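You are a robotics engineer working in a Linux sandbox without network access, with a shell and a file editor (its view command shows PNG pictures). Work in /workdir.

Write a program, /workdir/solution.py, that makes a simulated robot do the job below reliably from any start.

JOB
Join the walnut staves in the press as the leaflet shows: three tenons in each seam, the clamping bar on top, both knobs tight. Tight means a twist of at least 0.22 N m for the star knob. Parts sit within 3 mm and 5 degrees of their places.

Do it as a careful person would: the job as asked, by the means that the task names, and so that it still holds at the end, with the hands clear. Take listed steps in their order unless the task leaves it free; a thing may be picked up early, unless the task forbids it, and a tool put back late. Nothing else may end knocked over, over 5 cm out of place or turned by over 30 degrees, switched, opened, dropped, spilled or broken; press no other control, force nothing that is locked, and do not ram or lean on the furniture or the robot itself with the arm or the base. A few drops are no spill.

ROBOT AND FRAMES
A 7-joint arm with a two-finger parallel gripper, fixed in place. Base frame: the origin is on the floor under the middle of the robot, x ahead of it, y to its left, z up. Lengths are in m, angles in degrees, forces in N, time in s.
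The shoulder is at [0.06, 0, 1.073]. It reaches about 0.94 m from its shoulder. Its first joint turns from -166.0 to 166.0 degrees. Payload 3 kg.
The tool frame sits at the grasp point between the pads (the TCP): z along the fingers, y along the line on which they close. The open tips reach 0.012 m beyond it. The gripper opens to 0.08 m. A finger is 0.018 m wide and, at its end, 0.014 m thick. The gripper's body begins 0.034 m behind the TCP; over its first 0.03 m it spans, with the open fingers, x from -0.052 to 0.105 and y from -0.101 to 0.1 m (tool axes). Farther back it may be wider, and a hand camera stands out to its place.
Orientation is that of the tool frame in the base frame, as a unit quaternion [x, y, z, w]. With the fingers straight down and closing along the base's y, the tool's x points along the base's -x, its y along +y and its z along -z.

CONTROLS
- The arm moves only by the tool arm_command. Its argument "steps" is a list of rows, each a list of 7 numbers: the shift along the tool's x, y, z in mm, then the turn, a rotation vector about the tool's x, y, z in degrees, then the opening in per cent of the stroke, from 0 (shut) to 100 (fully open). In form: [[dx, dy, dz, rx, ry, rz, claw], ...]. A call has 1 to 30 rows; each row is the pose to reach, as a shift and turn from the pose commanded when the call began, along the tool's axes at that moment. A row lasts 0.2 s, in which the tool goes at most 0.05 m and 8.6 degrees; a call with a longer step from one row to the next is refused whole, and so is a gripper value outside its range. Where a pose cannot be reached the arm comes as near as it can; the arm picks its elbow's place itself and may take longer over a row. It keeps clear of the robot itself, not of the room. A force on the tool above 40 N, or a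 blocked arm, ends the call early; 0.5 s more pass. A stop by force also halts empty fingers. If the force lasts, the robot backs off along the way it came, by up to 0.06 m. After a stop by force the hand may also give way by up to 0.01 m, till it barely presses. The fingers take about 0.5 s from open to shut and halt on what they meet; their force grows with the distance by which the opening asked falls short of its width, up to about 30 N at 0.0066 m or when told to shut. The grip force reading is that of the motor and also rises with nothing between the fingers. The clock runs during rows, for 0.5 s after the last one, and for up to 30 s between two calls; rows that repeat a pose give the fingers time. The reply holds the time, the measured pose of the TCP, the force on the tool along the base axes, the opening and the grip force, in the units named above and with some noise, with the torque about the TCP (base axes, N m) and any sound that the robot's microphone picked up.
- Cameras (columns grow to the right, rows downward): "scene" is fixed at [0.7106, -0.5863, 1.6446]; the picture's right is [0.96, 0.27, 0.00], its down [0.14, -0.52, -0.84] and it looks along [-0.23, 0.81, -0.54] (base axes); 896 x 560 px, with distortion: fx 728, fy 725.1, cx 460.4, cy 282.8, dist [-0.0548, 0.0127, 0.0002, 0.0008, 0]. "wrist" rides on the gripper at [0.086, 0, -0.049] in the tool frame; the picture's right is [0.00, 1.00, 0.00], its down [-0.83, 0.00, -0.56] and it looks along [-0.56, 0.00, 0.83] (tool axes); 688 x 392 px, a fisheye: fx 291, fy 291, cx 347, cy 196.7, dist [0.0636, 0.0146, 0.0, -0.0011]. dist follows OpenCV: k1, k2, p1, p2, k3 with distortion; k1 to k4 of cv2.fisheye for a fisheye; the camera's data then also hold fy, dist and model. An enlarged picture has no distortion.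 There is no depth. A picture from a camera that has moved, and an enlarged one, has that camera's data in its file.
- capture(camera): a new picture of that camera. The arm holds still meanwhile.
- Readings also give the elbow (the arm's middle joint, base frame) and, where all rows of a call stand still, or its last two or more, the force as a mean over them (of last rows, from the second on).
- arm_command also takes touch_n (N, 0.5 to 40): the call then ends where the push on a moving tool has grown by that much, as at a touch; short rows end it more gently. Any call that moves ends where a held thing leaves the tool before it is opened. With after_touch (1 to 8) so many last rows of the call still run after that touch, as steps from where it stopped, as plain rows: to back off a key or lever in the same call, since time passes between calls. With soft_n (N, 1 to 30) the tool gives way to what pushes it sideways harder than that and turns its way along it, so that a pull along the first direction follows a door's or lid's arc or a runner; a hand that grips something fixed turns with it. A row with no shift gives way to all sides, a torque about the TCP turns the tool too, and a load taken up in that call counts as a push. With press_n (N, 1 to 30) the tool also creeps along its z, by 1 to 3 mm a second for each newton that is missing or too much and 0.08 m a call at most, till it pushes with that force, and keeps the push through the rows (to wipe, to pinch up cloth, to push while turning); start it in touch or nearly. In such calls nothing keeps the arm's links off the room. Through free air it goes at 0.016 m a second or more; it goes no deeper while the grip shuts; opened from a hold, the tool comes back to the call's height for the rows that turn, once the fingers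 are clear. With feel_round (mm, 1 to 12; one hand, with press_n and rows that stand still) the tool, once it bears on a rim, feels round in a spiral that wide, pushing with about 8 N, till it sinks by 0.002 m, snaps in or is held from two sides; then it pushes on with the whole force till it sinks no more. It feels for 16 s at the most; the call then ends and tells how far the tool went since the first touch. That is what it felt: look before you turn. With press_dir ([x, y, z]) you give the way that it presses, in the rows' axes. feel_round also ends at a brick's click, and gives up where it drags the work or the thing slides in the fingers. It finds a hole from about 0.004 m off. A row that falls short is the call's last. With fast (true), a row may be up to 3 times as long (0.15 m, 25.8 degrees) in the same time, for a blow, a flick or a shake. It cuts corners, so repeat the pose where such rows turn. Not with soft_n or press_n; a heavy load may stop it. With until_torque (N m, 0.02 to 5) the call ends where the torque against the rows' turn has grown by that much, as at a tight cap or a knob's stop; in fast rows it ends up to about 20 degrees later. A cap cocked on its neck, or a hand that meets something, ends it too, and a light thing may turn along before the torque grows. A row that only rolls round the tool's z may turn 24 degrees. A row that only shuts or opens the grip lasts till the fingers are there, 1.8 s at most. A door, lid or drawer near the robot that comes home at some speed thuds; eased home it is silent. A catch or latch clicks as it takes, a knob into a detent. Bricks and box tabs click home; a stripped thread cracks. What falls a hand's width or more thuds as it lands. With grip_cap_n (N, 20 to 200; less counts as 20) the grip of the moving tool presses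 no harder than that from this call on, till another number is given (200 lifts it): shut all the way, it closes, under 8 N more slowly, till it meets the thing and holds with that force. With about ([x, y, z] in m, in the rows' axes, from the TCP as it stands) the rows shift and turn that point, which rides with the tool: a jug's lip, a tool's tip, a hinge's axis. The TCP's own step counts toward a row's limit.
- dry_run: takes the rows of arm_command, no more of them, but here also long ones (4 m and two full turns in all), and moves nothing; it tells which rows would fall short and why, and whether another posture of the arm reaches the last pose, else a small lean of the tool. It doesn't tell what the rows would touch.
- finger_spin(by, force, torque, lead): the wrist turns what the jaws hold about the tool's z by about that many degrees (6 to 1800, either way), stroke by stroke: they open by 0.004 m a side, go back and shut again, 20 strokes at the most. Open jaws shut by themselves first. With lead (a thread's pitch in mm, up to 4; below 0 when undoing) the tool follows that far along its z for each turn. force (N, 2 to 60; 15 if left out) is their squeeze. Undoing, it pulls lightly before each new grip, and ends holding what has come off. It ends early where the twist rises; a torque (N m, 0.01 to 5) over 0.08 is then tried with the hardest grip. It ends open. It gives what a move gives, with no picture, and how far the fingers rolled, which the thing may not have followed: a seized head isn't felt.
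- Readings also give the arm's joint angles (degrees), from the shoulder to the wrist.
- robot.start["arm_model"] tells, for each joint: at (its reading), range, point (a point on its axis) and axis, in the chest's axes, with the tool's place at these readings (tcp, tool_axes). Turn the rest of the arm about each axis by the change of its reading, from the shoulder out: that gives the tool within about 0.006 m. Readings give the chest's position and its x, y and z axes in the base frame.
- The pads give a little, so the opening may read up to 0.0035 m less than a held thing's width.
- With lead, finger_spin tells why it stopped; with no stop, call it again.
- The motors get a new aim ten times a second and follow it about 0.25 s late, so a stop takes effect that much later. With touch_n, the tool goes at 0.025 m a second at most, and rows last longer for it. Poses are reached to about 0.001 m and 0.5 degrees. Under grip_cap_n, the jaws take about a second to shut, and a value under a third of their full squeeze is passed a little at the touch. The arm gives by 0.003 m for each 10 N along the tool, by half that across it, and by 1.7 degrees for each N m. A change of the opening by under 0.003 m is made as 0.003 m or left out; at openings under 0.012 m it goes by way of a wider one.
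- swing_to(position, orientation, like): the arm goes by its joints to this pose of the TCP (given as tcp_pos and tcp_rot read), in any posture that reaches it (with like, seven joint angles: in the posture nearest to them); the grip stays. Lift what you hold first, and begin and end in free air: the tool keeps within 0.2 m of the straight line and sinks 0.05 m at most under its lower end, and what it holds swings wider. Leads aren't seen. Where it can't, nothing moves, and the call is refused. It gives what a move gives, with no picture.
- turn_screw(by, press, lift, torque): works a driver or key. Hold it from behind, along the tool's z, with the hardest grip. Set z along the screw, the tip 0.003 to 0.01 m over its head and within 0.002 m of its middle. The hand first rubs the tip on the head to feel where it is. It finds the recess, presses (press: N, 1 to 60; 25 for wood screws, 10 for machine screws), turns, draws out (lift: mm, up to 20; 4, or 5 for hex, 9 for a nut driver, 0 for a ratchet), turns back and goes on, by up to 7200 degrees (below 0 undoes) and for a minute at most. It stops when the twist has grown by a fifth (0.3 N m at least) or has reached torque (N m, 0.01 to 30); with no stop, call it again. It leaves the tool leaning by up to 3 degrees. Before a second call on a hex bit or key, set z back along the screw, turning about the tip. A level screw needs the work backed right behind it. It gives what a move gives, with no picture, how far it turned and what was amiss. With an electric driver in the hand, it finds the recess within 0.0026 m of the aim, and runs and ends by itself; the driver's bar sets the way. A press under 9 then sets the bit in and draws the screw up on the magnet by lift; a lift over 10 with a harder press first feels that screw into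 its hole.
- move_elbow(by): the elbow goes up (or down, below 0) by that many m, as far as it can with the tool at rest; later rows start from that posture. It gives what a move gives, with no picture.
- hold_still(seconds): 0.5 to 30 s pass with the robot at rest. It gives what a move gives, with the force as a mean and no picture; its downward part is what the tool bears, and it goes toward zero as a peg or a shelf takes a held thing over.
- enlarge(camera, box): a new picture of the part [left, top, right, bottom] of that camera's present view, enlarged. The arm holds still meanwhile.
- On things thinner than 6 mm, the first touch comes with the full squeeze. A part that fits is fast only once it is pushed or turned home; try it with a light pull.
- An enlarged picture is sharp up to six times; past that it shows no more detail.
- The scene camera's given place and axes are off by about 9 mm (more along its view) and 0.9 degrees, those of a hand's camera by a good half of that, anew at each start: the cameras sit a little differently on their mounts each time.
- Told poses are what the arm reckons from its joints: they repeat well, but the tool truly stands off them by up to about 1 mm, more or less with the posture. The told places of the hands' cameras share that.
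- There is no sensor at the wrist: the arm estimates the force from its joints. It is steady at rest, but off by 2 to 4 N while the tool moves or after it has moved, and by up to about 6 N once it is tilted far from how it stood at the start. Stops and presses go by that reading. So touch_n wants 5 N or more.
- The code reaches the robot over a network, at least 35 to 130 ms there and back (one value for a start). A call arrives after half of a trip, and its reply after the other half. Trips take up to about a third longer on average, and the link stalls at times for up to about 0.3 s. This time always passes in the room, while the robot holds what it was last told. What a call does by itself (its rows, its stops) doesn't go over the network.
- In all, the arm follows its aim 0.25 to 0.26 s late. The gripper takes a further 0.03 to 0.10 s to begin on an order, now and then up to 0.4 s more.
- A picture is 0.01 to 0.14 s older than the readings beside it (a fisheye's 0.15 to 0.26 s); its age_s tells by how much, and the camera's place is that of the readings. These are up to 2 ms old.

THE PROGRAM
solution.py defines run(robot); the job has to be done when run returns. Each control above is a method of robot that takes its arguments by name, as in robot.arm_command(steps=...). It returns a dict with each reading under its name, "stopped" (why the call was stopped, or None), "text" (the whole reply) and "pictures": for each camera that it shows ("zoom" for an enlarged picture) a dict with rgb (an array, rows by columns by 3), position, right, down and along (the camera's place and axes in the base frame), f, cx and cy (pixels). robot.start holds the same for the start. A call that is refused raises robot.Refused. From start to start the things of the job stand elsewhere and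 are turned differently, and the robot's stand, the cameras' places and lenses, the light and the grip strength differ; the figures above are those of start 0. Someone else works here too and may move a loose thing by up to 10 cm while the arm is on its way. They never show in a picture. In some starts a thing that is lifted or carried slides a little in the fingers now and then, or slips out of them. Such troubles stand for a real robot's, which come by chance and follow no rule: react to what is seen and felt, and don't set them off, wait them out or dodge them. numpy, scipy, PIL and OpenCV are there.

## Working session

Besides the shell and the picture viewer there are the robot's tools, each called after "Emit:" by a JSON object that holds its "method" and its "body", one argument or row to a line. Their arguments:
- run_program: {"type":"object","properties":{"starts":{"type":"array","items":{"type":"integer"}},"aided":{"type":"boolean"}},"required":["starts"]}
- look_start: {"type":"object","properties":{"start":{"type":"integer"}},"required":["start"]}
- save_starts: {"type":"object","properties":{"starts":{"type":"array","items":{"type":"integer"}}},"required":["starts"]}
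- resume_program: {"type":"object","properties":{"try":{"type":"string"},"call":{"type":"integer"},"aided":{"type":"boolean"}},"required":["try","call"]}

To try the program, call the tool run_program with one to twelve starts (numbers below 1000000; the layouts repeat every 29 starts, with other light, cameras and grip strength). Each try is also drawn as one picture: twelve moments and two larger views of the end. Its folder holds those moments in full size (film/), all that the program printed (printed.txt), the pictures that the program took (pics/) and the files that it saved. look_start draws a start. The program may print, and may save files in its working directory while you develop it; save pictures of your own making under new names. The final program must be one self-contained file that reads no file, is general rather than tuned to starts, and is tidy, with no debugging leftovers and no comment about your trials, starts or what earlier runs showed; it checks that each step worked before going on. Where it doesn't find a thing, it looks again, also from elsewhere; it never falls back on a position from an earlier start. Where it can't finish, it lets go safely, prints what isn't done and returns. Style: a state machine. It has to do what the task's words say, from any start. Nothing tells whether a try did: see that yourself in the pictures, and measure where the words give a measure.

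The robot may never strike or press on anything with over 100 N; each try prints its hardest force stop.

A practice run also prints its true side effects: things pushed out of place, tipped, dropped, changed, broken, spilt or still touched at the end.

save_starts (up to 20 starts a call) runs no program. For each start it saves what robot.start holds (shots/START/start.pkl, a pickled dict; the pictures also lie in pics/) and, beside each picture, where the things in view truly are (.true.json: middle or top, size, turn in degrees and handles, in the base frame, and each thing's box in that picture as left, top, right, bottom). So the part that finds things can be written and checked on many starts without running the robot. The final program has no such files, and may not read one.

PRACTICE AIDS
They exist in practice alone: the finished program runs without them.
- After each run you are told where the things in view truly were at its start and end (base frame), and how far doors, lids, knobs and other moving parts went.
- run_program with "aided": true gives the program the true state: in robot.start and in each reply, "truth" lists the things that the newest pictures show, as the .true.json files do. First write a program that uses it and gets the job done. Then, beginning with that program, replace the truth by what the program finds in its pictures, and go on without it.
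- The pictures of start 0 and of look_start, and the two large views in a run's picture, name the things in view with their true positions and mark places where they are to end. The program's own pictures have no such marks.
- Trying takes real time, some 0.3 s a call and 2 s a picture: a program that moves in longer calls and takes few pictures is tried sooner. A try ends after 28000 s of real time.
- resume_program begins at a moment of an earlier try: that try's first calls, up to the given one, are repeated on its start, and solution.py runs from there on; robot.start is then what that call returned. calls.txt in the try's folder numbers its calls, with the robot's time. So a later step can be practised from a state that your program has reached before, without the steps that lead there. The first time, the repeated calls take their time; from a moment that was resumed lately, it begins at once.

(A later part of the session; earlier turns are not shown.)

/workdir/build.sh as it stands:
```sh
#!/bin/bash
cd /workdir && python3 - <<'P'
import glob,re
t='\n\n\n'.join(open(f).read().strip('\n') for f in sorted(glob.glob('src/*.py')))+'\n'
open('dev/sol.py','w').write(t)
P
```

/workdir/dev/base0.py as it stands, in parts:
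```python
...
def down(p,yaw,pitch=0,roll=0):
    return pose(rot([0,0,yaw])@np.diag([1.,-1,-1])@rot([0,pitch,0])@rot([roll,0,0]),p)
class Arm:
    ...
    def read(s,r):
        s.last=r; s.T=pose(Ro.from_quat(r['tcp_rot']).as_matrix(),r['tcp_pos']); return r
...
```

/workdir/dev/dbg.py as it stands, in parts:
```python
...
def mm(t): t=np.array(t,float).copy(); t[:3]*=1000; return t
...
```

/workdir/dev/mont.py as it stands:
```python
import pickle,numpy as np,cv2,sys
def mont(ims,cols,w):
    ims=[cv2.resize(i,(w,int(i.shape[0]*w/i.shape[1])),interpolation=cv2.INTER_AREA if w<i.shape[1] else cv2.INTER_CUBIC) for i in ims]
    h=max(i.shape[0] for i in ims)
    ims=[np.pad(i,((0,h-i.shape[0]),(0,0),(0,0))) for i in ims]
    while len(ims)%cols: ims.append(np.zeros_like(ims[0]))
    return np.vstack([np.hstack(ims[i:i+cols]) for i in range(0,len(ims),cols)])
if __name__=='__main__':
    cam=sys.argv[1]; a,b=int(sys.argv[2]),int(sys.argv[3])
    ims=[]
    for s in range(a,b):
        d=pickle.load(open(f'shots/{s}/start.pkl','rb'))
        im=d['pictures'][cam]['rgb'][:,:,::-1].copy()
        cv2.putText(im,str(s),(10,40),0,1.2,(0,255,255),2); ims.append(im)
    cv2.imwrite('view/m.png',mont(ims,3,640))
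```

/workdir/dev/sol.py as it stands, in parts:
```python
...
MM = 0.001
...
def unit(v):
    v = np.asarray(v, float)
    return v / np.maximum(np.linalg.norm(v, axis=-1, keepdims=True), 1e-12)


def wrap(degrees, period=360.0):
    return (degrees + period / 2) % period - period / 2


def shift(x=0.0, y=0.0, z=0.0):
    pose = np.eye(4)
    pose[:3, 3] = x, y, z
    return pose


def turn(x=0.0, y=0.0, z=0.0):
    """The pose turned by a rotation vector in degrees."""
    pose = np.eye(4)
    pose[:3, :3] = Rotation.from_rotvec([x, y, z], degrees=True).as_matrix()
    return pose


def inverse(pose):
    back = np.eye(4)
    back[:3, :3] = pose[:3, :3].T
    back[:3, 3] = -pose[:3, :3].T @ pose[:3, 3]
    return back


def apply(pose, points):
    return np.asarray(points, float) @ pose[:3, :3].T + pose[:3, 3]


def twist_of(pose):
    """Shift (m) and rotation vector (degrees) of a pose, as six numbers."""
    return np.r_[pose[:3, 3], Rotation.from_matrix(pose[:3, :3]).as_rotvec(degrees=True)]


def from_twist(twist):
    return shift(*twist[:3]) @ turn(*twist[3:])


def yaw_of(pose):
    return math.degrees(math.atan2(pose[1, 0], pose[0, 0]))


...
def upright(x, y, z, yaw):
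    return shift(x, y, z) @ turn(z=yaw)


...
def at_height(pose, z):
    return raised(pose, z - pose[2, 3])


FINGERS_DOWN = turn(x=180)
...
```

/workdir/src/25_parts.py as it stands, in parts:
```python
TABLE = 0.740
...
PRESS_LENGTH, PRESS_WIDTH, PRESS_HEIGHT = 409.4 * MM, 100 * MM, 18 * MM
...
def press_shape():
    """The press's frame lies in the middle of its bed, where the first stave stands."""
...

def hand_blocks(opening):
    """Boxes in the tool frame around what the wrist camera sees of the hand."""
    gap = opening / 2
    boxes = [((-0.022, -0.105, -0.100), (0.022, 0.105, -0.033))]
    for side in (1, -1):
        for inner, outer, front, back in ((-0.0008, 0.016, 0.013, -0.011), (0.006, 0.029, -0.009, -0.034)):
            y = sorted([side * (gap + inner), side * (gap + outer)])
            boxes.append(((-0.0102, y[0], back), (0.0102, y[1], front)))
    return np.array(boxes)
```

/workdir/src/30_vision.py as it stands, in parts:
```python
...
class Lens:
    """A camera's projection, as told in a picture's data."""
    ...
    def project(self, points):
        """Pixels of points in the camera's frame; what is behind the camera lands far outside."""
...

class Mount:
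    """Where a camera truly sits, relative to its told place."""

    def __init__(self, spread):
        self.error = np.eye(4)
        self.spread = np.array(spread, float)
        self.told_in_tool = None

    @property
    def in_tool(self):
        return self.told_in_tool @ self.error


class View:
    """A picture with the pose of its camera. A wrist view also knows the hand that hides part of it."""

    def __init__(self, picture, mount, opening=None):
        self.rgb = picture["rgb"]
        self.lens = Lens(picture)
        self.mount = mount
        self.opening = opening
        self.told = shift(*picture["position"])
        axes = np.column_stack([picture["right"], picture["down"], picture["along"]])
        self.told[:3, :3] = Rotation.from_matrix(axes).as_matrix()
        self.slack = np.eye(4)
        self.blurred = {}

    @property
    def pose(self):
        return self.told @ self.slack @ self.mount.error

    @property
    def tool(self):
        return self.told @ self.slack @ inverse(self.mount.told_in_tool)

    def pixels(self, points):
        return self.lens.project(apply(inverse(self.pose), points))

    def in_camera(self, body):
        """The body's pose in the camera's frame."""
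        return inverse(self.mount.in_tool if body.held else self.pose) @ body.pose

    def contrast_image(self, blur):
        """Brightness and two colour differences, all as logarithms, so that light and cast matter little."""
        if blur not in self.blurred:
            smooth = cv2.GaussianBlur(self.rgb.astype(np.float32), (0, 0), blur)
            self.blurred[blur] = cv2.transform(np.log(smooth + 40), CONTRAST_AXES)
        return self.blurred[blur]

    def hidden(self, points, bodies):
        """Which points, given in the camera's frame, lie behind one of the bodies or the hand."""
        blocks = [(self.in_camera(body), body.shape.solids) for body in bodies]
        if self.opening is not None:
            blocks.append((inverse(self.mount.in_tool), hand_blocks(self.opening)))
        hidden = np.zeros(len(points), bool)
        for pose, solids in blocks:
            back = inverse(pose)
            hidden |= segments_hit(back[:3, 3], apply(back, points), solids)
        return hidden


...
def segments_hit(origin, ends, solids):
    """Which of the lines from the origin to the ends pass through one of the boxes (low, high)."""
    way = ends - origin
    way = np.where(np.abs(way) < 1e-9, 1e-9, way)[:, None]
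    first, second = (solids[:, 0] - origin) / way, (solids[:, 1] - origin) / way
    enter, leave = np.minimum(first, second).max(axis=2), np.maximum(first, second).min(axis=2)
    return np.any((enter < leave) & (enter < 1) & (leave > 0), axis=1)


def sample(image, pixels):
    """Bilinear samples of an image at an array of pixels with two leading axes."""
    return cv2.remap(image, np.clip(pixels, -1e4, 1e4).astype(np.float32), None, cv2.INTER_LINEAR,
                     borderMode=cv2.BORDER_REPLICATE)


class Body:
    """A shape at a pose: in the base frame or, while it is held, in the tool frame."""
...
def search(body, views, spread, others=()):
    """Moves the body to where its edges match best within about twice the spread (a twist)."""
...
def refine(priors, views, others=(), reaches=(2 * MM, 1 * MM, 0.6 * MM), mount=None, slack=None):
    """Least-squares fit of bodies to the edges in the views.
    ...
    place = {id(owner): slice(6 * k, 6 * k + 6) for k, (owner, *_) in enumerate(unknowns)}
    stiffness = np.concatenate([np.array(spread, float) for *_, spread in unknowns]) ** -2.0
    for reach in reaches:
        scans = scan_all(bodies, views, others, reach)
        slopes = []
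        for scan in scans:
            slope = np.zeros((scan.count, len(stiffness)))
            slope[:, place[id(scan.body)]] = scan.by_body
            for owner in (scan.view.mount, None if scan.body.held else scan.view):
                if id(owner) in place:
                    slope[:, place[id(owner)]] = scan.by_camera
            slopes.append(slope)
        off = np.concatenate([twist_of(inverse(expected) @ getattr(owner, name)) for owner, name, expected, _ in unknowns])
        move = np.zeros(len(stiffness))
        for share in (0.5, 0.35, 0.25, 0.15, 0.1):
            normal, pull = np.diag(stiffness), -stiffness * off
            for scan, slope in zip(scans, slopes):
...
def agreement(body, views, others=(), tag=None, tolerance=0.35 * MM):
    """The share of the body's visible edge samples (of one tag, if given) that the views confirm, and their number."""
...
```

View /workdir/view/m.png

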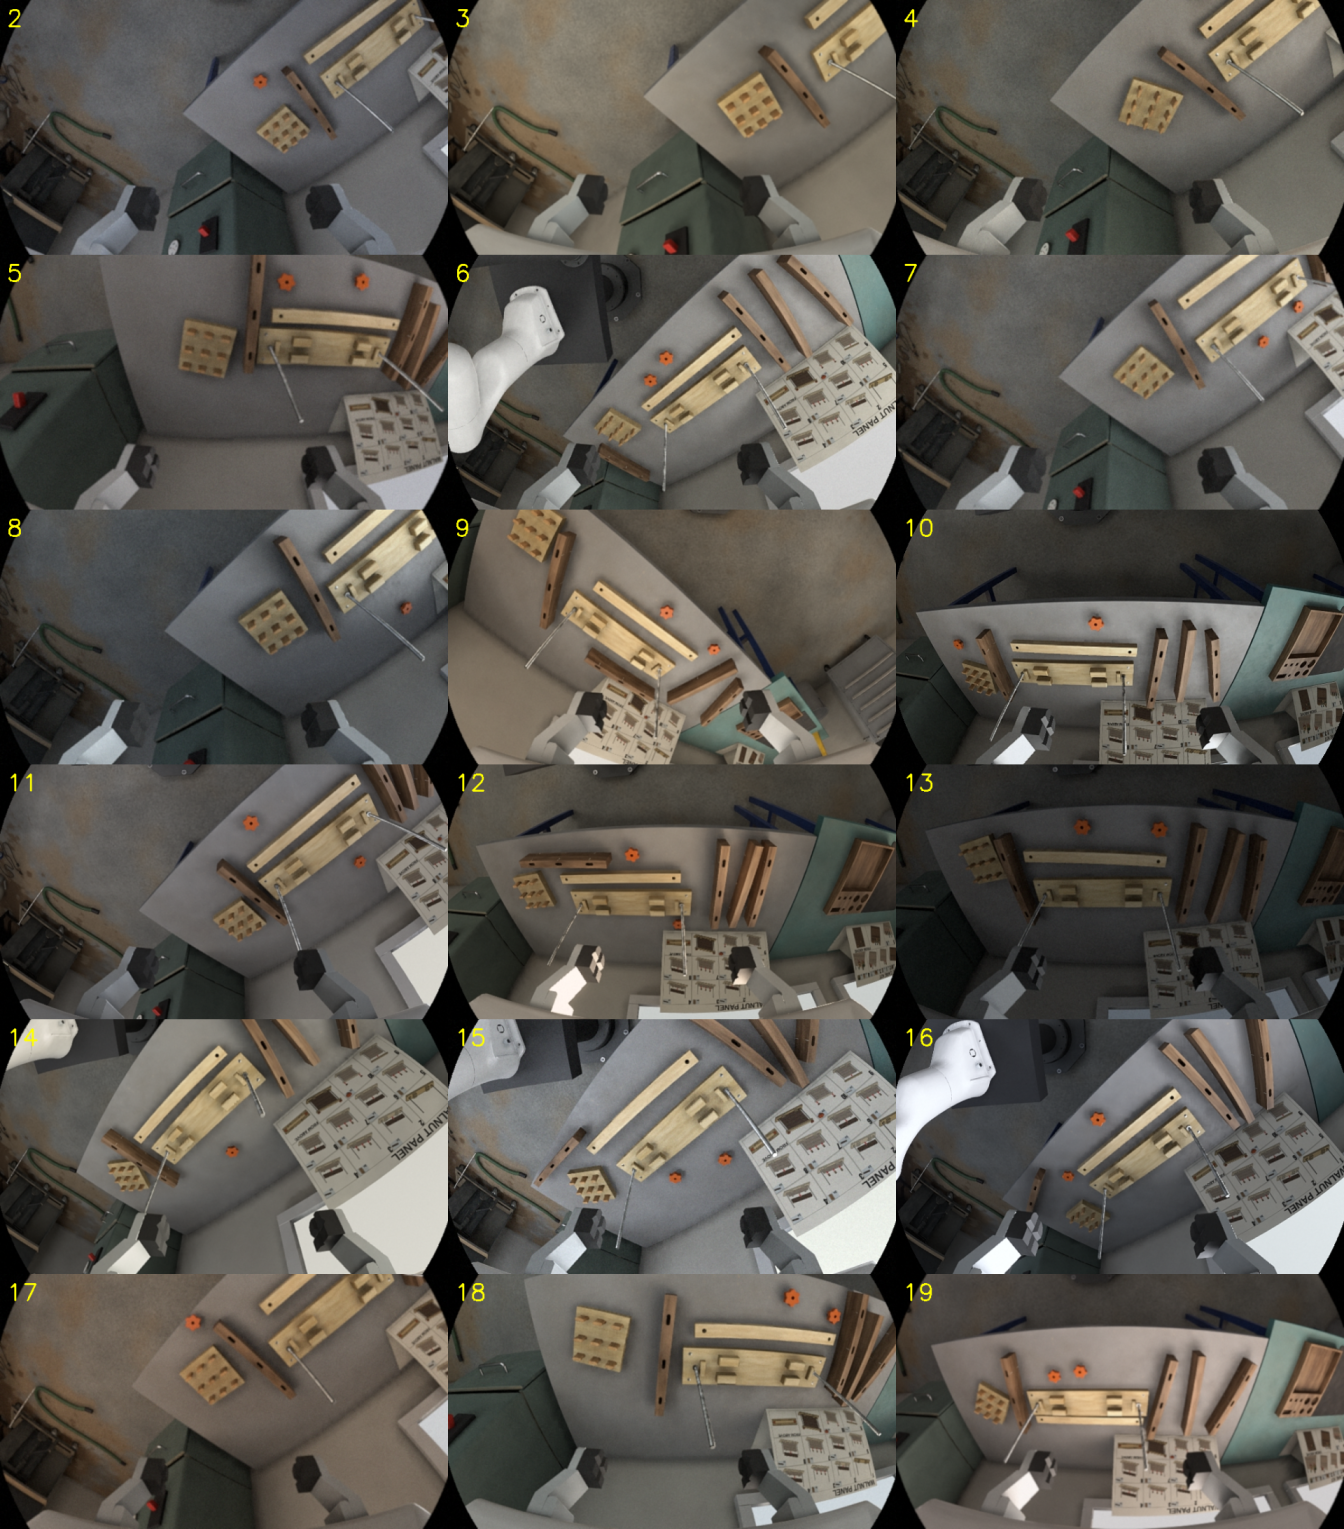

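```bash
cd /workdir && df -h . | tail -1 && python3 - <<'E'
p='/workdir/src/30_vision.py'; t=open(p).read()
a=t.index('class Mount:'); b=t.index('    def contrast_image')
t=t[:a]+'''class Mount:
    """How a camera truly sits, relative to its told place. The wrist camera's told place is in_tool."""

    def __init__(self, spread, in_tool=None):
        self.error = np.eye(4)
        self.spread = np.array(spread, float)
        self.in_tool = in_tool


def told_pose(picture):
    pose = shift(*picture["position"])
    pose[:3, :3] = Rotation.from_matrix(np.column_stack([picture[k] for k in ("right", "down", "along")])).as_matrix()
    return pose


class View:
    """A picture, with the pose of its camera and that of the hand, which hides part of it."""

    def __init__(self, picture, mount, tool, opening):
        self.rgb = picture["rgb"]
        self.lens = Lens(picture)
        self.mount, self.opening = mount, opening
        self.on_wrist = mount.in_tool is not None
        self.told, self.tool = told_pose(picture), tool.copy()
        if self.on_wrist:
            self.tool[:3, :3] = self.told[:3, :3] @ mount.in_tool[:3, :3].T
            self.told = self.tool @ mount.in_tool
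        self.slack = np.eye(4)
        self.blurred = {}

    @property
    def pose(self):
        return self.told @ self.slack @ self.mount.error

    def pixels(self, points):
        return self.lens.project(apply(inverse(self.pose), points))

    def tool_in_camera(self):
        return inverse(self.mount.in_tool @ self.mount.error) if self.on_wrist else inverse(self.pose) @ self.tool

    def in_camera(self, body):
        """The body's pose in the camera's frame."""
        return (self.tool_in_camera() if body.held else inverse(self.pose)) @ body.pose

    def sees(self, points, bodies=()):
        """Which points of the base frame are in the picture and not hidden."""
        points = apply(inverse(self.pose), points)
        seen = self.lens.inside(self.lens.project(points), 2)
        seen[seen] = ~self.hidden(points[seen], bodies)
        return seen

'''+t[b:]
t=t.replace('''        if self.opening is not None:
            blocks.append((inverse(self.mount.in_tool), hand_blocks(self.opening)))
''','''        blocks.append((self.tool_in_camera(), hand_blocks(self.opening)))
''')
t=t.replace("None if scan.body.held else scan.view","None if scan.body.held and scan.view.on_wrist else scan.view")
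t=t.replace('''    way = np.where(np.abs(way) < 1e-9, 1e-9, way)[:, None]
    first, second = (solids[:, 0] - origin) / way, (solids[:, 1] - origin) / way
    enter, leave = np.minimum(first, second).max(axis=2), np.maximum(first, second).min(axis=2)
    return np.any((enter < leave) & (enter < 1) & (leave > 0), axis=1)''','''    rate = 1 / np.where(np.abs(way) < 1e-9, 1e-9, way).T
    enter, leave = 0.0, 1.0
    for axis in range(3):
        first, second = (np.outer(solids[:, side, axis] - origin[axis], rate[axis]) for side in (0, 1))
        enter, leave = np.maximum(enter, np.minimum(first, second)), np.minimum(leave, np.maximum(first, second))
    return np.any(enter < leave, axis=0)''')
open(p,'w').write(t)
p='/workdir/src/25_parts.py'; t=open(p).read()
a=t.index('def hand_blocks')
t=t[:a]+'''def hand_blocks(opening):
    """Boxes in the tool frame around the hand's body and its fingers."""
    gap = opening / 2
    boxes = [((-0.022, -0.103, -0.105), (0.022, 0.103, -0.034))]
    for side in (1, -1):
        for inner, outer, front, back in ((-0.0006, 0.015, 0.012, -0.011), (0.005, 0.023, -0.009, -0.022),
                                          (0.012, 0.029, -0.020, -0.034)):
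            y = sorted([side * (gap + inner), side * (gap + outer)])
            boxes.append(((-0.010, y[0], back), (0.010, y[1], front)))
    return np.array(boxes)


HAND_EXTRAS = np.array([((0.066, -0.018, -0.080), (0.112, 0.018, -0.034)),      # the camera
                        ((0.020, -0.010, -0.110), (0.080, 0.010, -0.060)),      # its stalk
                        ((-0.052, -0.018, -0.100), (-0.020, 0.018, -0.045)),    # the box opposite
                        ((-0.030, -0.116, -0.150), (0.030, 0.116, -0.065))])    # cable and buttons
'''
open(p,'w').write(t)
E
cat > src/40_arm.py <<'E'
# ---------------------------------------------------------------- the arm


class Trouble(Exception):
    """A step did not work out; the state machine decides what follows."""


class Chain:
    """The arm's kinematics, for postures with the elbow up."""

    LIMIT_MARGIN = np.array([5, 5, 5, 0, 5, 5, 4], float)
    ELBOW_RANGE = (46.0, 173.0)
    FREE = [0, 1, 3, 4, 5, 6]

    def __init__(self, start):
        model = start["arm_model"]
        chest = shift(*start["chest position"])
        chest[:3, :3] = np.array(start["chest axes"]).T
        self.at = np.array(model["at"], float)
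        self.low, self.high = np.array(model["range"], float).T + [self.LIMIT_MARGIN, -self.LIMIT_MARGIN]
        self.low[3], self.high[3] = self.ELBOW_RANGE
        self.point = apply(chest, model["point"])
        self.axis = unit(model["axis"]) @ chest[:3, :3].T
        tool = shift(*model["tcp"])
        tool[:3, :3] = Rotation.from_matrix(np.array(model["tool_axes"]).T).as_matrix()
        self.tool = chest @ tool
        self.shoulder = self.point[0]

    def place(self, joints):
        """The tool's pose, and each joint's point and axis."""
        turns = Rotation.from_rotvec(self.axis * (joints - self.at)[:, None], degrees=True).as_matrix()
        pose, points, axes = np.eye(4), np.zeros((7, 3)), np.zeros((7, 3))
        for k in range(7):
            points[k], axes[k] = pose[:3, :3] @ self.point[k] + pose[:3, 3], pose[:3, :3] @ self.axis[k]
            link = np.eye(4)
            link[:3, :3], link[:3, 3] = turns[k], self.point[k] - turns[k] @ self.point[k]
            pose = pose @ link
        return pose @ self.tool, points, axes

    def polar(self, point):
        """A point's bearing from the shoulder, its distance from it on the level, and its height."""
        x, y = point[:2] - self.shoulder[:2]
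        return np.array([math.degrees(math.atan2(y, x)), math.hypot(x, y), point[2]])

    def from_polar(self, bearing, distance, height):
        return np.array([self.shoulder[0] + distance * math.cos(math.radians(bearing)),
                         self.shoulder[1] + distance * math.sin(math.radians(bearing)), height])

    def solve(self, pose):
        """The joint angles for a tool pose, or None if it is out of comfortable reach."""
        bearing, distance, _ = self.polar(pose[:3, 3] - 0.21 * pose[:3, 2])
        if not 0.15 < distance < 0.83:
            return None
        roll = wrap(bearing - yaw_of(pose) + 225) - 45
        joints = np.array([bearing, 150 * (distance - 0.5), 0, 205 - 165 * distance, 0, 55, roll])
        for _ in range(14):
            tool, points, axes = self.place(joints)
            error = np.r_[pose[:3, 3] - tool[:3, 3], 0.3 * Rotation.from_matrix(pose[:3, :3] @ tool[:3, :3].T).as_rotvec()]
            if np.linalg.norm(error) < 1 * MM:
                return joints if np.all((joints >= self.low) & (joints <= self.high)) else None
            slope = np.hstack([np.cross(axes, tool[:3, 3] - points), 0.3 * axes])[self.FREE]
            step = np.degrees(np.linalg.solve(slope @ slope.T + 1e-4 * np.eye(6), slope @ error))
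            joints[self.FREE] += step * min(1.0, 25 / np.abs(step).max())
        return None

    def limbs(self, joints):
        """Capsules (start, end, radius) around the wrist and the forearm."""
        tool, points, axes = self.place(joints)
        elbow, wrist, sideways = points[3], points[5], axes[5]
        flange, crown = apply(tool, [(0, 0, -0.13), (0, 0, -0.25)])
        return [(flange, crown, 0.047), ((flange + 2 * crown) / 3, wrist, 0.052),
                (wrist, wrist + 0.085 * sideways, 0.055),
                (wrist + 0.08 * sideways, wrist - 0.22 * axes[4] + 0.03 * sideways, 0.045),
                (wrist - 0.22 * axes[4], elbow, 0.065)]


class Arm:
    """Moves the tool to poses of the base frame and keeps the newest readings."""

    FULL_OPENING = 0.08
    ROWS = 30

    def __init__(self, robot):
        self.robot = robot
        self.chain = Chain(robot.start)
        self.note(robot.start)
        self.opening = self.width

    def note(self, reply):
        self.reply = reply
        self.pose = shift(*reply["tcp_pos"])
        self.pose[:3, :3] = Rotation.from_quat(reply["tcp_rot"]).as_matrix()
        self.joints = np.array(reply["joint angles"], float)
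        self.force = np.array(reply.get("mean force", reply["force"]), float)
        self.width = reply["width"]
        self.stopped = reply["stopped"]

    def command(self, moves, **options):
        """One call, through poses given in the tool's frame as it stands."""
        claw = 100 * min(max(self.opening / self.FULL_OPENING, 0.0), 1.0)
        rows = [[*(twist[:3] / MM), *twist[3:], claw] for twist in map(twist_of, moves)]
        self.note(self.robot.arm_command(steps=np.round(rows, 3).tolist(), **options))

    def follow(self, poses, rest=0, **options):
        """Goes through the poses, one to a row, and rests for some rows. Tells whether it came to the end."""
        poses = [self.pose, *poses, *[poses[-1]] * rest]
        while len(poses) > 1:
            back = inverse(poses[0])
            moves = [back @ pose for pose in poses[1:self.ROWS + 1]]
            moves = list(itertools.takewhile(lambda move: np.trace(move[:3, :3]) > -0.9, moves))
            self.command(moves, **options)
            if self.stopped:
                return False
            poses = poses[len(moves):]
        return True

    @staticmethod
    def paced(path, stride):
        """Poses along a path (a function of 0 to 1), at most a stride apart, that start and end gently."""
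        shares = np.linspace(0, 1, 41)
        marks = [path(share) for share in shares]
        steps = np.array([twist_of(inverse(a) @ b) for a, b in zip(marks, marks[1:])])
        cost = np.maximum(np.linalg.norm(steps[:, :3], axis=1) / stride, np.linalg.norm(steps[:, 3:], axis=1) / 7.2)
        spent = np.r_[0, np.cumsum(cost + 1e-6)]
        for count in itertools.count(1):
            pace = np.minimum(1, (np.minimum(np.arange(count), np.arange(count)[::-1]) + 1) / 3)
            if pace.sum() >= spent[-1]:
                return [path(share) for share in np.interp(np.cumsum(pace) / pace.sum() * spent[-1], spent, shares)]

    def straight(self, start, goal, stride=0.04):
        twist = twist_of(inverse(start) @ goal)
        return self.paced(lambda share: start @ from_twist(twist * share), stride)

    def arc(self, start, goal, roll_from):
        """A way round the shoulder, on which the hand turns in the sense that its last joint allows."""
        joints = self.chain.solve(goal)
        if joints is None:
            raise Trouble("a pose is out of reach")
        first, last = self.chain.polar(start[:3, 3]), self.chain.polar(goal[:3, 3])
        estimate = last[0] - first[0] - (joints[6] - roll_from)
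        spin = estimate + wrap(yaw_of(goal) - yaw_of(start) - estimate)
        tilt = twist_of(inverse(start) @ turn(z=-spin) @ goal)[3:]

        def path(share):
            pose = turn(z=spin * share) @ start @ turn(*(tilt * share))
            pose[:3, 3] = self.chain.from_polar(*(first + (last - first) * share))
            return pose

        return self.paced(path, 0.04)

    def move(self, *goals, rest=0, stride=0.04):
        """Straight moves through free air."""
        legs = zip([self.pose, *goals], goals)
        self.run_freely([pose for start, goal in legs for pose in self.straight(start, goal, stride)], rest)

    def swing(self, goal, rest=0):
        """A long move above everything, after which the elbow is up."""
        self.run_freely(self.arc(self.pose, goal, self.joints[6]), rest)
        if np.linalg.norm(self.chain.place(self.chain.solve(goal))[1][3] - self.chain.place(self.joints)[1][3]) > 0.04:
            self.note(self.robot.swing_to(position=goal[:3, 3].tolist(), like=self.chain.solve(goal).tolist(),
                                          orientation=Rotation.from_matrix(goal[:3, :3]).as_quat().tolist()))
            self.rest(rest)

    def run_freely(self, poses, rest):
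        if not self.follow(poses, rest):
            raise Trouble(f"the arm was stopped: {self.stopped}")

    def rest(self, rows=2):
        if rows:
            self.command([np.eye(4)] * rows)

    def set_opening(self, opening, rows=2):
        self.opening = opening
        self.rest(rows)
E
cat > src/50_eyes.py <<'E'
# ---------------------------------------------------------------- the cameras

WRIST_CAMERA_AT = (0.086, 0.0, -0.049)
WRIST_CAMERA_SLANT = 34.2
SHARPEST_ZOOM = 6.0


class Eyes:
    """Takes enlarged pictures of given places, with the arm at rest."""

    def __init__(self, robot, arm):
        self.robot, self.arm = robot, arm
        pictures = robot.start["pictures"]
        self.lens = {name: Lens(picture) for name, picture in pictures.items()}
        self.scene_told = told_pose(pictures["scene"])
        in_tool = inverse(arm.pose) @ told_pose(pictures["wrist"])
        in_tool[:3, 3] = WRIST_CAMERA_AT
        self.mount = {"wrist": Mount([5 * MM] * 3 + [0.6] * 3, in_tool), "scene": Mount([12 * MM] * 3 + [1.0] * 3)}

    def camera_pose(self, camera, tool):
        mount = self.mount[camera]
        return (tool @ mount.in_tool if camera == "wrist" else self.scene_told) @ mount.error

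    def shoot(self, points, camera="wrist", margin=3.0):
        """An enlarged picture that holds those of the points that the camera has in view."""
        lens = self.lens[camera]
        pixels = lens.project(apply(inverse(self.camera_pose(camera, self.arm.pose)), points))
        pixels = pixels[lens.inside(pixels, -20)]
        if not len(pixels):
            raise Trouble(f"the place is outside the {camera} camera's view")
        low, high = np.maximum(pixels.min(axis=0) - margin, 0), np.minimum(pixels.max(axis=0) + margin, lens.size)
        half = np.maximum((high - low) / 2, lens.size / SHARPEST_ZOOM / 2)
        middle = np.clip((low + high) / 2, half, lens.size - half)
        box = [int(round(value)) for value in (*(middle - half), *(middle + half))]
        picture = self.robot.enlarge(camera=camera, box=box)["pictures"]["zoom"]
        return View(picture, self.mount[camera], self.arm.pose, self.arm.width)

    def facing(self, target, distance, yaw, slant=WRIST_CAMERA_SLANT):
        """The tool pose from which the wrist camera looks at a target, slanted from straight down."""
        tool = turn(z=yaw) @ FINGERS_DOWN @ turn(y=WRIST_CAMERA_SLANT - slant)
        camera = self.camera_pose("wrist", tool)
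        tool[:3, 3] = target - distance * camera[:3, 2] - camera[:3, 3]
        return tool


def box_points(pose, half):
    """The corners, edge middles and face middles of a box about a pose."""
    return apply(pose, np.array(list(itertools.product((-1, 0, 1), repeat=3))) * half)
E
cat > src/55_find.py <<'E'
# ---------------------------------------------------------------- finding things on the bench


def ramp(value, zero, one):
    return np.clip((value - zero) / (one - zero), 0, 1)


def tints(rgb):
    """Red against green and green against blue."""
    light = np.log(rgb.astype(np.float32) + 4)
    return light[..., :2] - light[..., 1:]


def tint_image(view):
    """A view's tints, relative to the grey that prevails in it."""
    smooth = cv2.GaussianBlur(view.rgb, (0, 0), 0.8)
    tint = tints(smooth)
    plain = (smooth.min(axis=2) > 30) & (smooth.max(axis=2) < 245)
    grey = np.array([0.02, 0.05], np.float32)
    for width in (0.2, 0.1, 0.06):
        near = plain & (np.abs(tint - grey).max(axis=2) < width)
        if near.mean() > 0.03:
            grey = np.median(tint[near], axis=0)
    return tint - grey


def maple(red, yellow):
    return ramp(yellow, 0.06, 0.13) * ramp(red / np.maximum(yellow, 0.01), 0.85, 0.6) * ramp(red, -0.06, -0.02)


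def walnut(red, yellow):
    return ramp(red, 0.05, 0.11) * ramp(red / np.maximum(yellow, 0.01), 0.55, 0.8) * ramp(red, 0.5, 0.38)


def orange(red, yellow):
    return ramp(red, 0.28, 0.42) * ramp(yellow, 0.1, 0.2)


class Plan:
    """A map, seen from above, of how much a level plane has one material's colour in several views."""

    def __init__(self, views, material, frame, half, height, cell=2 * MM):
        self.cell, self.frame, self.half = cell, at_height(frame, height), np.array(half, float)
        x, y = np.meshgrid(*(np.arange(-extent, extent, cell) for extent in half))
        points = apply(self.frame, np.stack([x, y, 0 * x], axis=-1))
        total, count = np.zeros(x.shape, np.float32), np.zeros(x.shape, np.float32)
        for view in views:
            seen = view.sees(points[::2, ::2].reshape(-1, 3)).reshape(x[::2, ::2].shape)
            seen = cv2.resize(seen.astype(np.float32), x.shape[::-1]) > 0.9
            total += seen * sample(material(*np.moveaxis(tint_image(view), 2, 0)).astype(np.float32), view.pixels(points))
            count += seen
        self.share = total / np.maximum(count, 1)

    def rectangles(self, length, width, count, step=3.0, period=180.0, least=0.25):
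        """The poses at which a rectangle is best filled with the colour and least surrounded by it."""
        reach = int((math.hypot(length, width) / 2 + 0.015) / self.cell)
        x, y = np.meshgrid(*[np.arange(-reach, reach + 1) * self.cell] * 2)
        best, best_yaw = np.full(self.share.shape, -1, np.float32), np.zeros(self.share.shape)
        for yaw in np.arange(0, period, step):
            cos, sin = math.cos(math.radians(yaw)), math.sin(math.radians(yaw))
            beyond_end, beyond_side = np.abs(cos * x + sin * y) - length / 2, np.abs(cos * y - sin * x) - width / 2
            inside = np.maximum(beyond_end, beyond_side) < 0
            sides = (beyond_end < 0) & (np.abs(beyond_side - 0.007) < 0.004)
            ends = (beyond_side < 0) & (np.abs(beyond_end - 0.008) < 0.005)
            kernel = inside / inside.sum() - 0.45 * sides / sides.sum() - 0.15 * ends / ends.sum()
            merit = cv2.filter2D(self.share, -1, kernel.astype(np.float32), borderType=cv2.BORDER_CONSTANT)
            best, best_yaw = np.maximum(best, merit), np.where(merit > best, yaw, best_yaw)
        peaks = np.argwhere((best >= cv2.dilate(best, np.ones((9, 9), np.uint8))) & (best > least))
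        peaks = sorted(peaks, key=lambda peak: -best[tuple(peak)])[:count]
        return [self.frame @ upright(*(peak[::-1] * self.cell - self.half), 0, best_yaw[tuple(peak)]) for peak in peaks]


ON_TABLE = (20 * MM, 20 * MM, 0.4 * MM, 0.08, 0.08, 10.0)


def settle_on(body, views, others=(), spread=(4 * MM, 4 * MM, 0, 0, 0, 1.2), height_spread=0.4 * MM, tolerance=0.6 * MM):
    """Fits a body that rests on a level surface to the views; tells how well it then agrees with them."""
    search(body, views, spread, others)
    prior = (body.pose.copy(), (*ON_TABLE[:2], height_spread, *ON_TABLE[3:]))
    refine({body: prior}, views, others)
    share, count = agreement(body, views, others, tolerance=tolerance)
    return share * min(1.0, count / (0.2 * len(body.shape.point)))
E
cat > dev/rec.py <<'E'
import pickle,glob,os,time,numpy as np,cv2,traceback
class Recorder:
    def __init__(s,robot):
        s._r=robot; s.Refused=robot.Refused; s.start=robot.start; s.calls=[]; s.t0=time.time(); s.tr=0
    def __getattr__(s,name):
        def f(**kw):
            t=time.time()
            try: r=getattr(s._r,name)(**kw)
            except s._r.Refused as e:
                s.calls.append((name,kw,('refused',str(e)))); raise
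            s.tr+=time.time()-t
            c=dict(r); c['pictures']={k:{a:b for a,b in p.items() if a!='rgb'} for k,p in r.get('pictures',{}).items()}
            s.calls.append((name,kw,c)); return r
        return f
    def save(s):
        pickle.dump((s.start,s.calls),open('rec.pkl','wb'))
        print(f'real {time.time()-s.t0:.0f}s, of that in calls {s.tr:.0f}s, {len(s.calls)} calls')
class End(BaseException): pass
class Replayer:
    class Refused(Exception): pass
    def __init__(s,folder,stop=None):
        s.folder=folder; s.start,s.calls=pickle.load(open(folder+'/rec.pkl','rb')); s.i=0; s.stop=stop
        s.files=[f for f in sorted(glob.glob(folder+'/pics/*.png'),key=lambda f:int(os.path.basename(f).split('_')[0])) if not os.path.basename(f).startswith('000')]
        n=sum(len(c[2]['pictures']) for c in s.calls if isinstance(c[2],dict)); s.files=s.files[len(s.files)-n:]; s.k=0
    def next(s):
        name,kw,c=s.calls[s.i]; s.i+=1
        if isinstance(c,tuple): return name,kw,c
        c=dict(c); c['pictures']={k:dict(p) for k,p in c['pictures'].items()}
        for p in c['pictures'].values(): p['rgb']=cv2.imread(s.files[s.k])[:,:,::-1].copy(); s.k+=1
        return name,kw,c
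    def __getattr__(s,name):
        def f(**kw):
            if s.i>=len(s.calls) or s.i==s.stop: raise End()
            if s.calls[s.i][0]!=name: print('replay diverges at',s.i,name,'recorded',s.calls[s.i][0]); raise End()
            _,_,c=s.next()
            if isinstance(c,tuple): raise s.Refused(c[1])
            return c
        return f
def views_of(folder):
    """all views of a recording, with fresh mounts"""
    import sol
    r=Replayer(folder); arm=sol.Arm(r); eyes=sol.Eyes(r,arm); V=[]
    while r.i<len(r.calls):
        name,kw,c=r.next()
        if isinstance(c,tuple): continue
        if 'tcp_pos' in c: arm.note(c)
        if name=='enlarge':
            v=sol.View(c['pictures']['zoom'],eyes.mount[kw['camera']],arm.pose,arm.width); v.call=r.i; V.append(v)
    return V,eyes,arm
def run_with(robot,fn):
    r=Recorder(robot)
    try: fn(r)
    except Exception: traceback.print_exc(file=__import__('sys').stdout)
    finally: r.save()
E
./build.sh; cat > dev/exp1.py <<'E'
from dbg import *
import time
def main(robot):
    arm=Arm(robot); eyes=Eyes(robot,arm); ch=arm.chain
    b0=ch.polar(arm.pose[:3,3])[0]; PRESS=press_shape(); press=None
    for off in (0,40,-40,80,-80):
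        b=b0+off; c=ch.from_polar(b,0.55,TABLE)
        arm.swing(eyes.facing(c,0.53,b+180,20),rest=2)
        F=upright(*c,b)
        v=eyes.shoot(box_points(F,(0.25,0.4,0)))
        for pose in Plan([v],maple,F,(0.45,0.6),TABLE+PRESS_HEIGHT,3*MM).rectangles(PRESS_LENGTH,PRESS_WIDTH,3):
            c=Body(PRESS,pose); q=settle_on(c,[v],spread=(6*MM,6*MM,3*MM,0.2,0.2,1.5),height_spread=5*MM,tolerance=1.5*MM); print(off,mm(twist_of(c.pose)),q)
            if q>0.7: press=c; break
        if press: break
    P=upright(*press.pose[:2,3],0.758,yaw_of(press.pose))
    if (inverse(P)@np.r_[ch.shoulder,1])[1]>0: P=P@turn(z=180)
    pickle.dump(P,open('P.pkl','wb'))
    away=yaw_of(P)+90
    for u in (0.4,0,-0.45):
        F=P@shift(u,0.03,0)
        T=eyes.facing(F[:3,3],0.5,away+180,20)
        print(u,ch.solve(T))
        arm.swing(T,rest=3); print(arm.joints)
        eyes.shoot(box_points(F,(0.36,0.36,0)))
    for rel,u in ((90,0),(180,0),(270,0)):
        T=P@shift(u,0,0.35)@turn(z=rel+90)@FINGERS_DOWN
        print(rel,ch.solve(T))
        try: arm.swing(T,rest=4)
        except Trouble as e: print(e); continue
        print(arm.joints,mm(twist_of(inverse(T)@arm.pose)))
        for e in (1,-1): eyes.shoot(box_points(P@shift(e*0.11),(0.1,0.055,0.01)))
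E
cat > solution.py <<'E'
import sys; sys.path.insert(0,'/workdir/dev')
import rec, exp1
def run(robot): rec.run_with(robot,exp1.main)
E
```

```text
/dev/vda        252G  1.7G   80G   2% /
```

Emit:
{"method": "run_program", "body": {
  "starts": [3]
}}

```text
start 3: the program ran to its end; ended at 13 s after 8 calls; force stops 0; side effects: none; picture: runs/007_start3/film.png
truly, at the start (base frame, m): outer walnut stave middle [0.156, 0.672, 0.768], turned 44.0 degrees; small loose tenon middle [0.592, 0.225, 0.772], turned -49.0 degrees; small loose tenon middle [0.628, 0.257, 0.772], turned -49.0 degrees; small loose tenon middle [0.664, 0.289, 0.772], turned -49.0 degrees; inner walnut stave middle [0.027, 0.822, 0.768], turned 46.0 degrees; small loose tenon middle [0.62, 0.194, 0.772], turned -49.0 degrees; small loose tenon middle [0.656, 0.226, 0.772], turned -49.0 degrees; small loose tenon middle [0.692, 0.257, 0.772], turned -49.0 degrees; inner walnut stave middle [0.597, 0.347, 0.768], turned 53.0 degrees; small loose tenon middle [0.648, 0.162, 0.772], turned -49.0 degrees; small loose tenon middle [0.684, 0.194, 0.772], turned -49.0 degrees; small loose tenon middle [0.72, 0.226, 0.772], turned -49.0 degrees; outer walnut stave middle [0.094, 0.742, 0.768], turned 43.0 degrees; maple clamping bar middle [0.29, 0.473, 0.751], turned -44.0 degrees; star knob middle [0.332, 0.736, 0.751], turned 84.0 degrees; star knob middle [0.269, 0.401, 0.751], turned 20.0 degrees
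truly, at the end (base frame, m): outer walnut stave middle [0.156, 0.672, 0.768], turned 44.0 degrees; small loose tenon middle [0.592, 0.225, 0.772], turned -49.0 degrees; small loose tenon middle [0.628, 0.257, 0.772], turned -49.0 degrees; small loose tenon middle [0.664, 0.289, 0.772], turned -49.0 degrees; inner walnut stave middle [0.027, 0.822, 0.768], turned 46.0 degrees; small loose tenon middle [0.62, 0.194, 0.772], turned -49.0 degrees; small loose tenon middle [0.656, 0.226, 0.772], turned -49.0 degrees; small loose tenon middle [0.692, 0.257, 0.772], turned -49.0 degrees; inner walnut stave middle [0.597, 0.347, 0.768], turned 53.0 degrees; small loose tenon middle [0.648, 0.162, 0.772], turned -49.0 degrees; small loose tenon middle [0.684, 0.194, 0.772], turned -49.0 degrees; small loose tenon middle [0.72, 0.226, 0.772], turned -49.0 degrees; outer walnut stave middle [0.094, 0.742, 0.768], turned 43.0 degrees; maple clamping bar middle [0.29, 0.473, 0.751], turned -44.0 degrees; star knob middle [0.332, 0.736, 0.751], turned 84.0 degrees; star knob middle [0.269, 0.401, 0.751], turned 20.0 degrees
0 [577.596 348.397 755.909   0.07    0.076 132.092] 0.3872901678657074
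0 [603.721 318.852 756.988  -0.012   0.125 131.839] 0.3347236704900938
0 [563.226 327.943 760.902   0.129   0.254 122.482] 0.3207343412526998
40 [385.457 546.089 754.991   0.173  -0.116 134.867] 0.9014195583596214
0.4 [ 22.829  16.032   0.     82.292  -5.303  94.859 -21.874]
[ 13.5  16.4  11.1  82.2  -7.9  95.2 -19.9]
0 [59.632 10.62   0.    89.686  3.588 93.44  14.55 ]
[36.  11.4 26.5 90.2 -0.8 93.1 17.6]
-0.45 None
Traceback (most recent call last):
  File "/workdir/dev/rec.py", line 52, in run_with
    try: fn(r)
         ~~^^^
  File "/workdir/dev/exp1.py", line 23, in main
    arm.swing(T,rest=3); print(arm.joints)
    ~~~~~~~~~^^^^^^^^^^
  File "/workdir/dev/sol.py", line 715, in swing
    self.run_freely(self.arc(self.pose, goal, self.joints[6]), rest)
                    ~~~~~~~~^^^^^^^^^^^^^^^^^^^^^^^^^^^^^^^^^
  File "/workdir/dev/sol.py", line 695, in arc
    raise Trouble("a pose is out of reach")
sol.Trouble: a pose is out of reach
real 16s, of that in calls 14s, 8 calls
```

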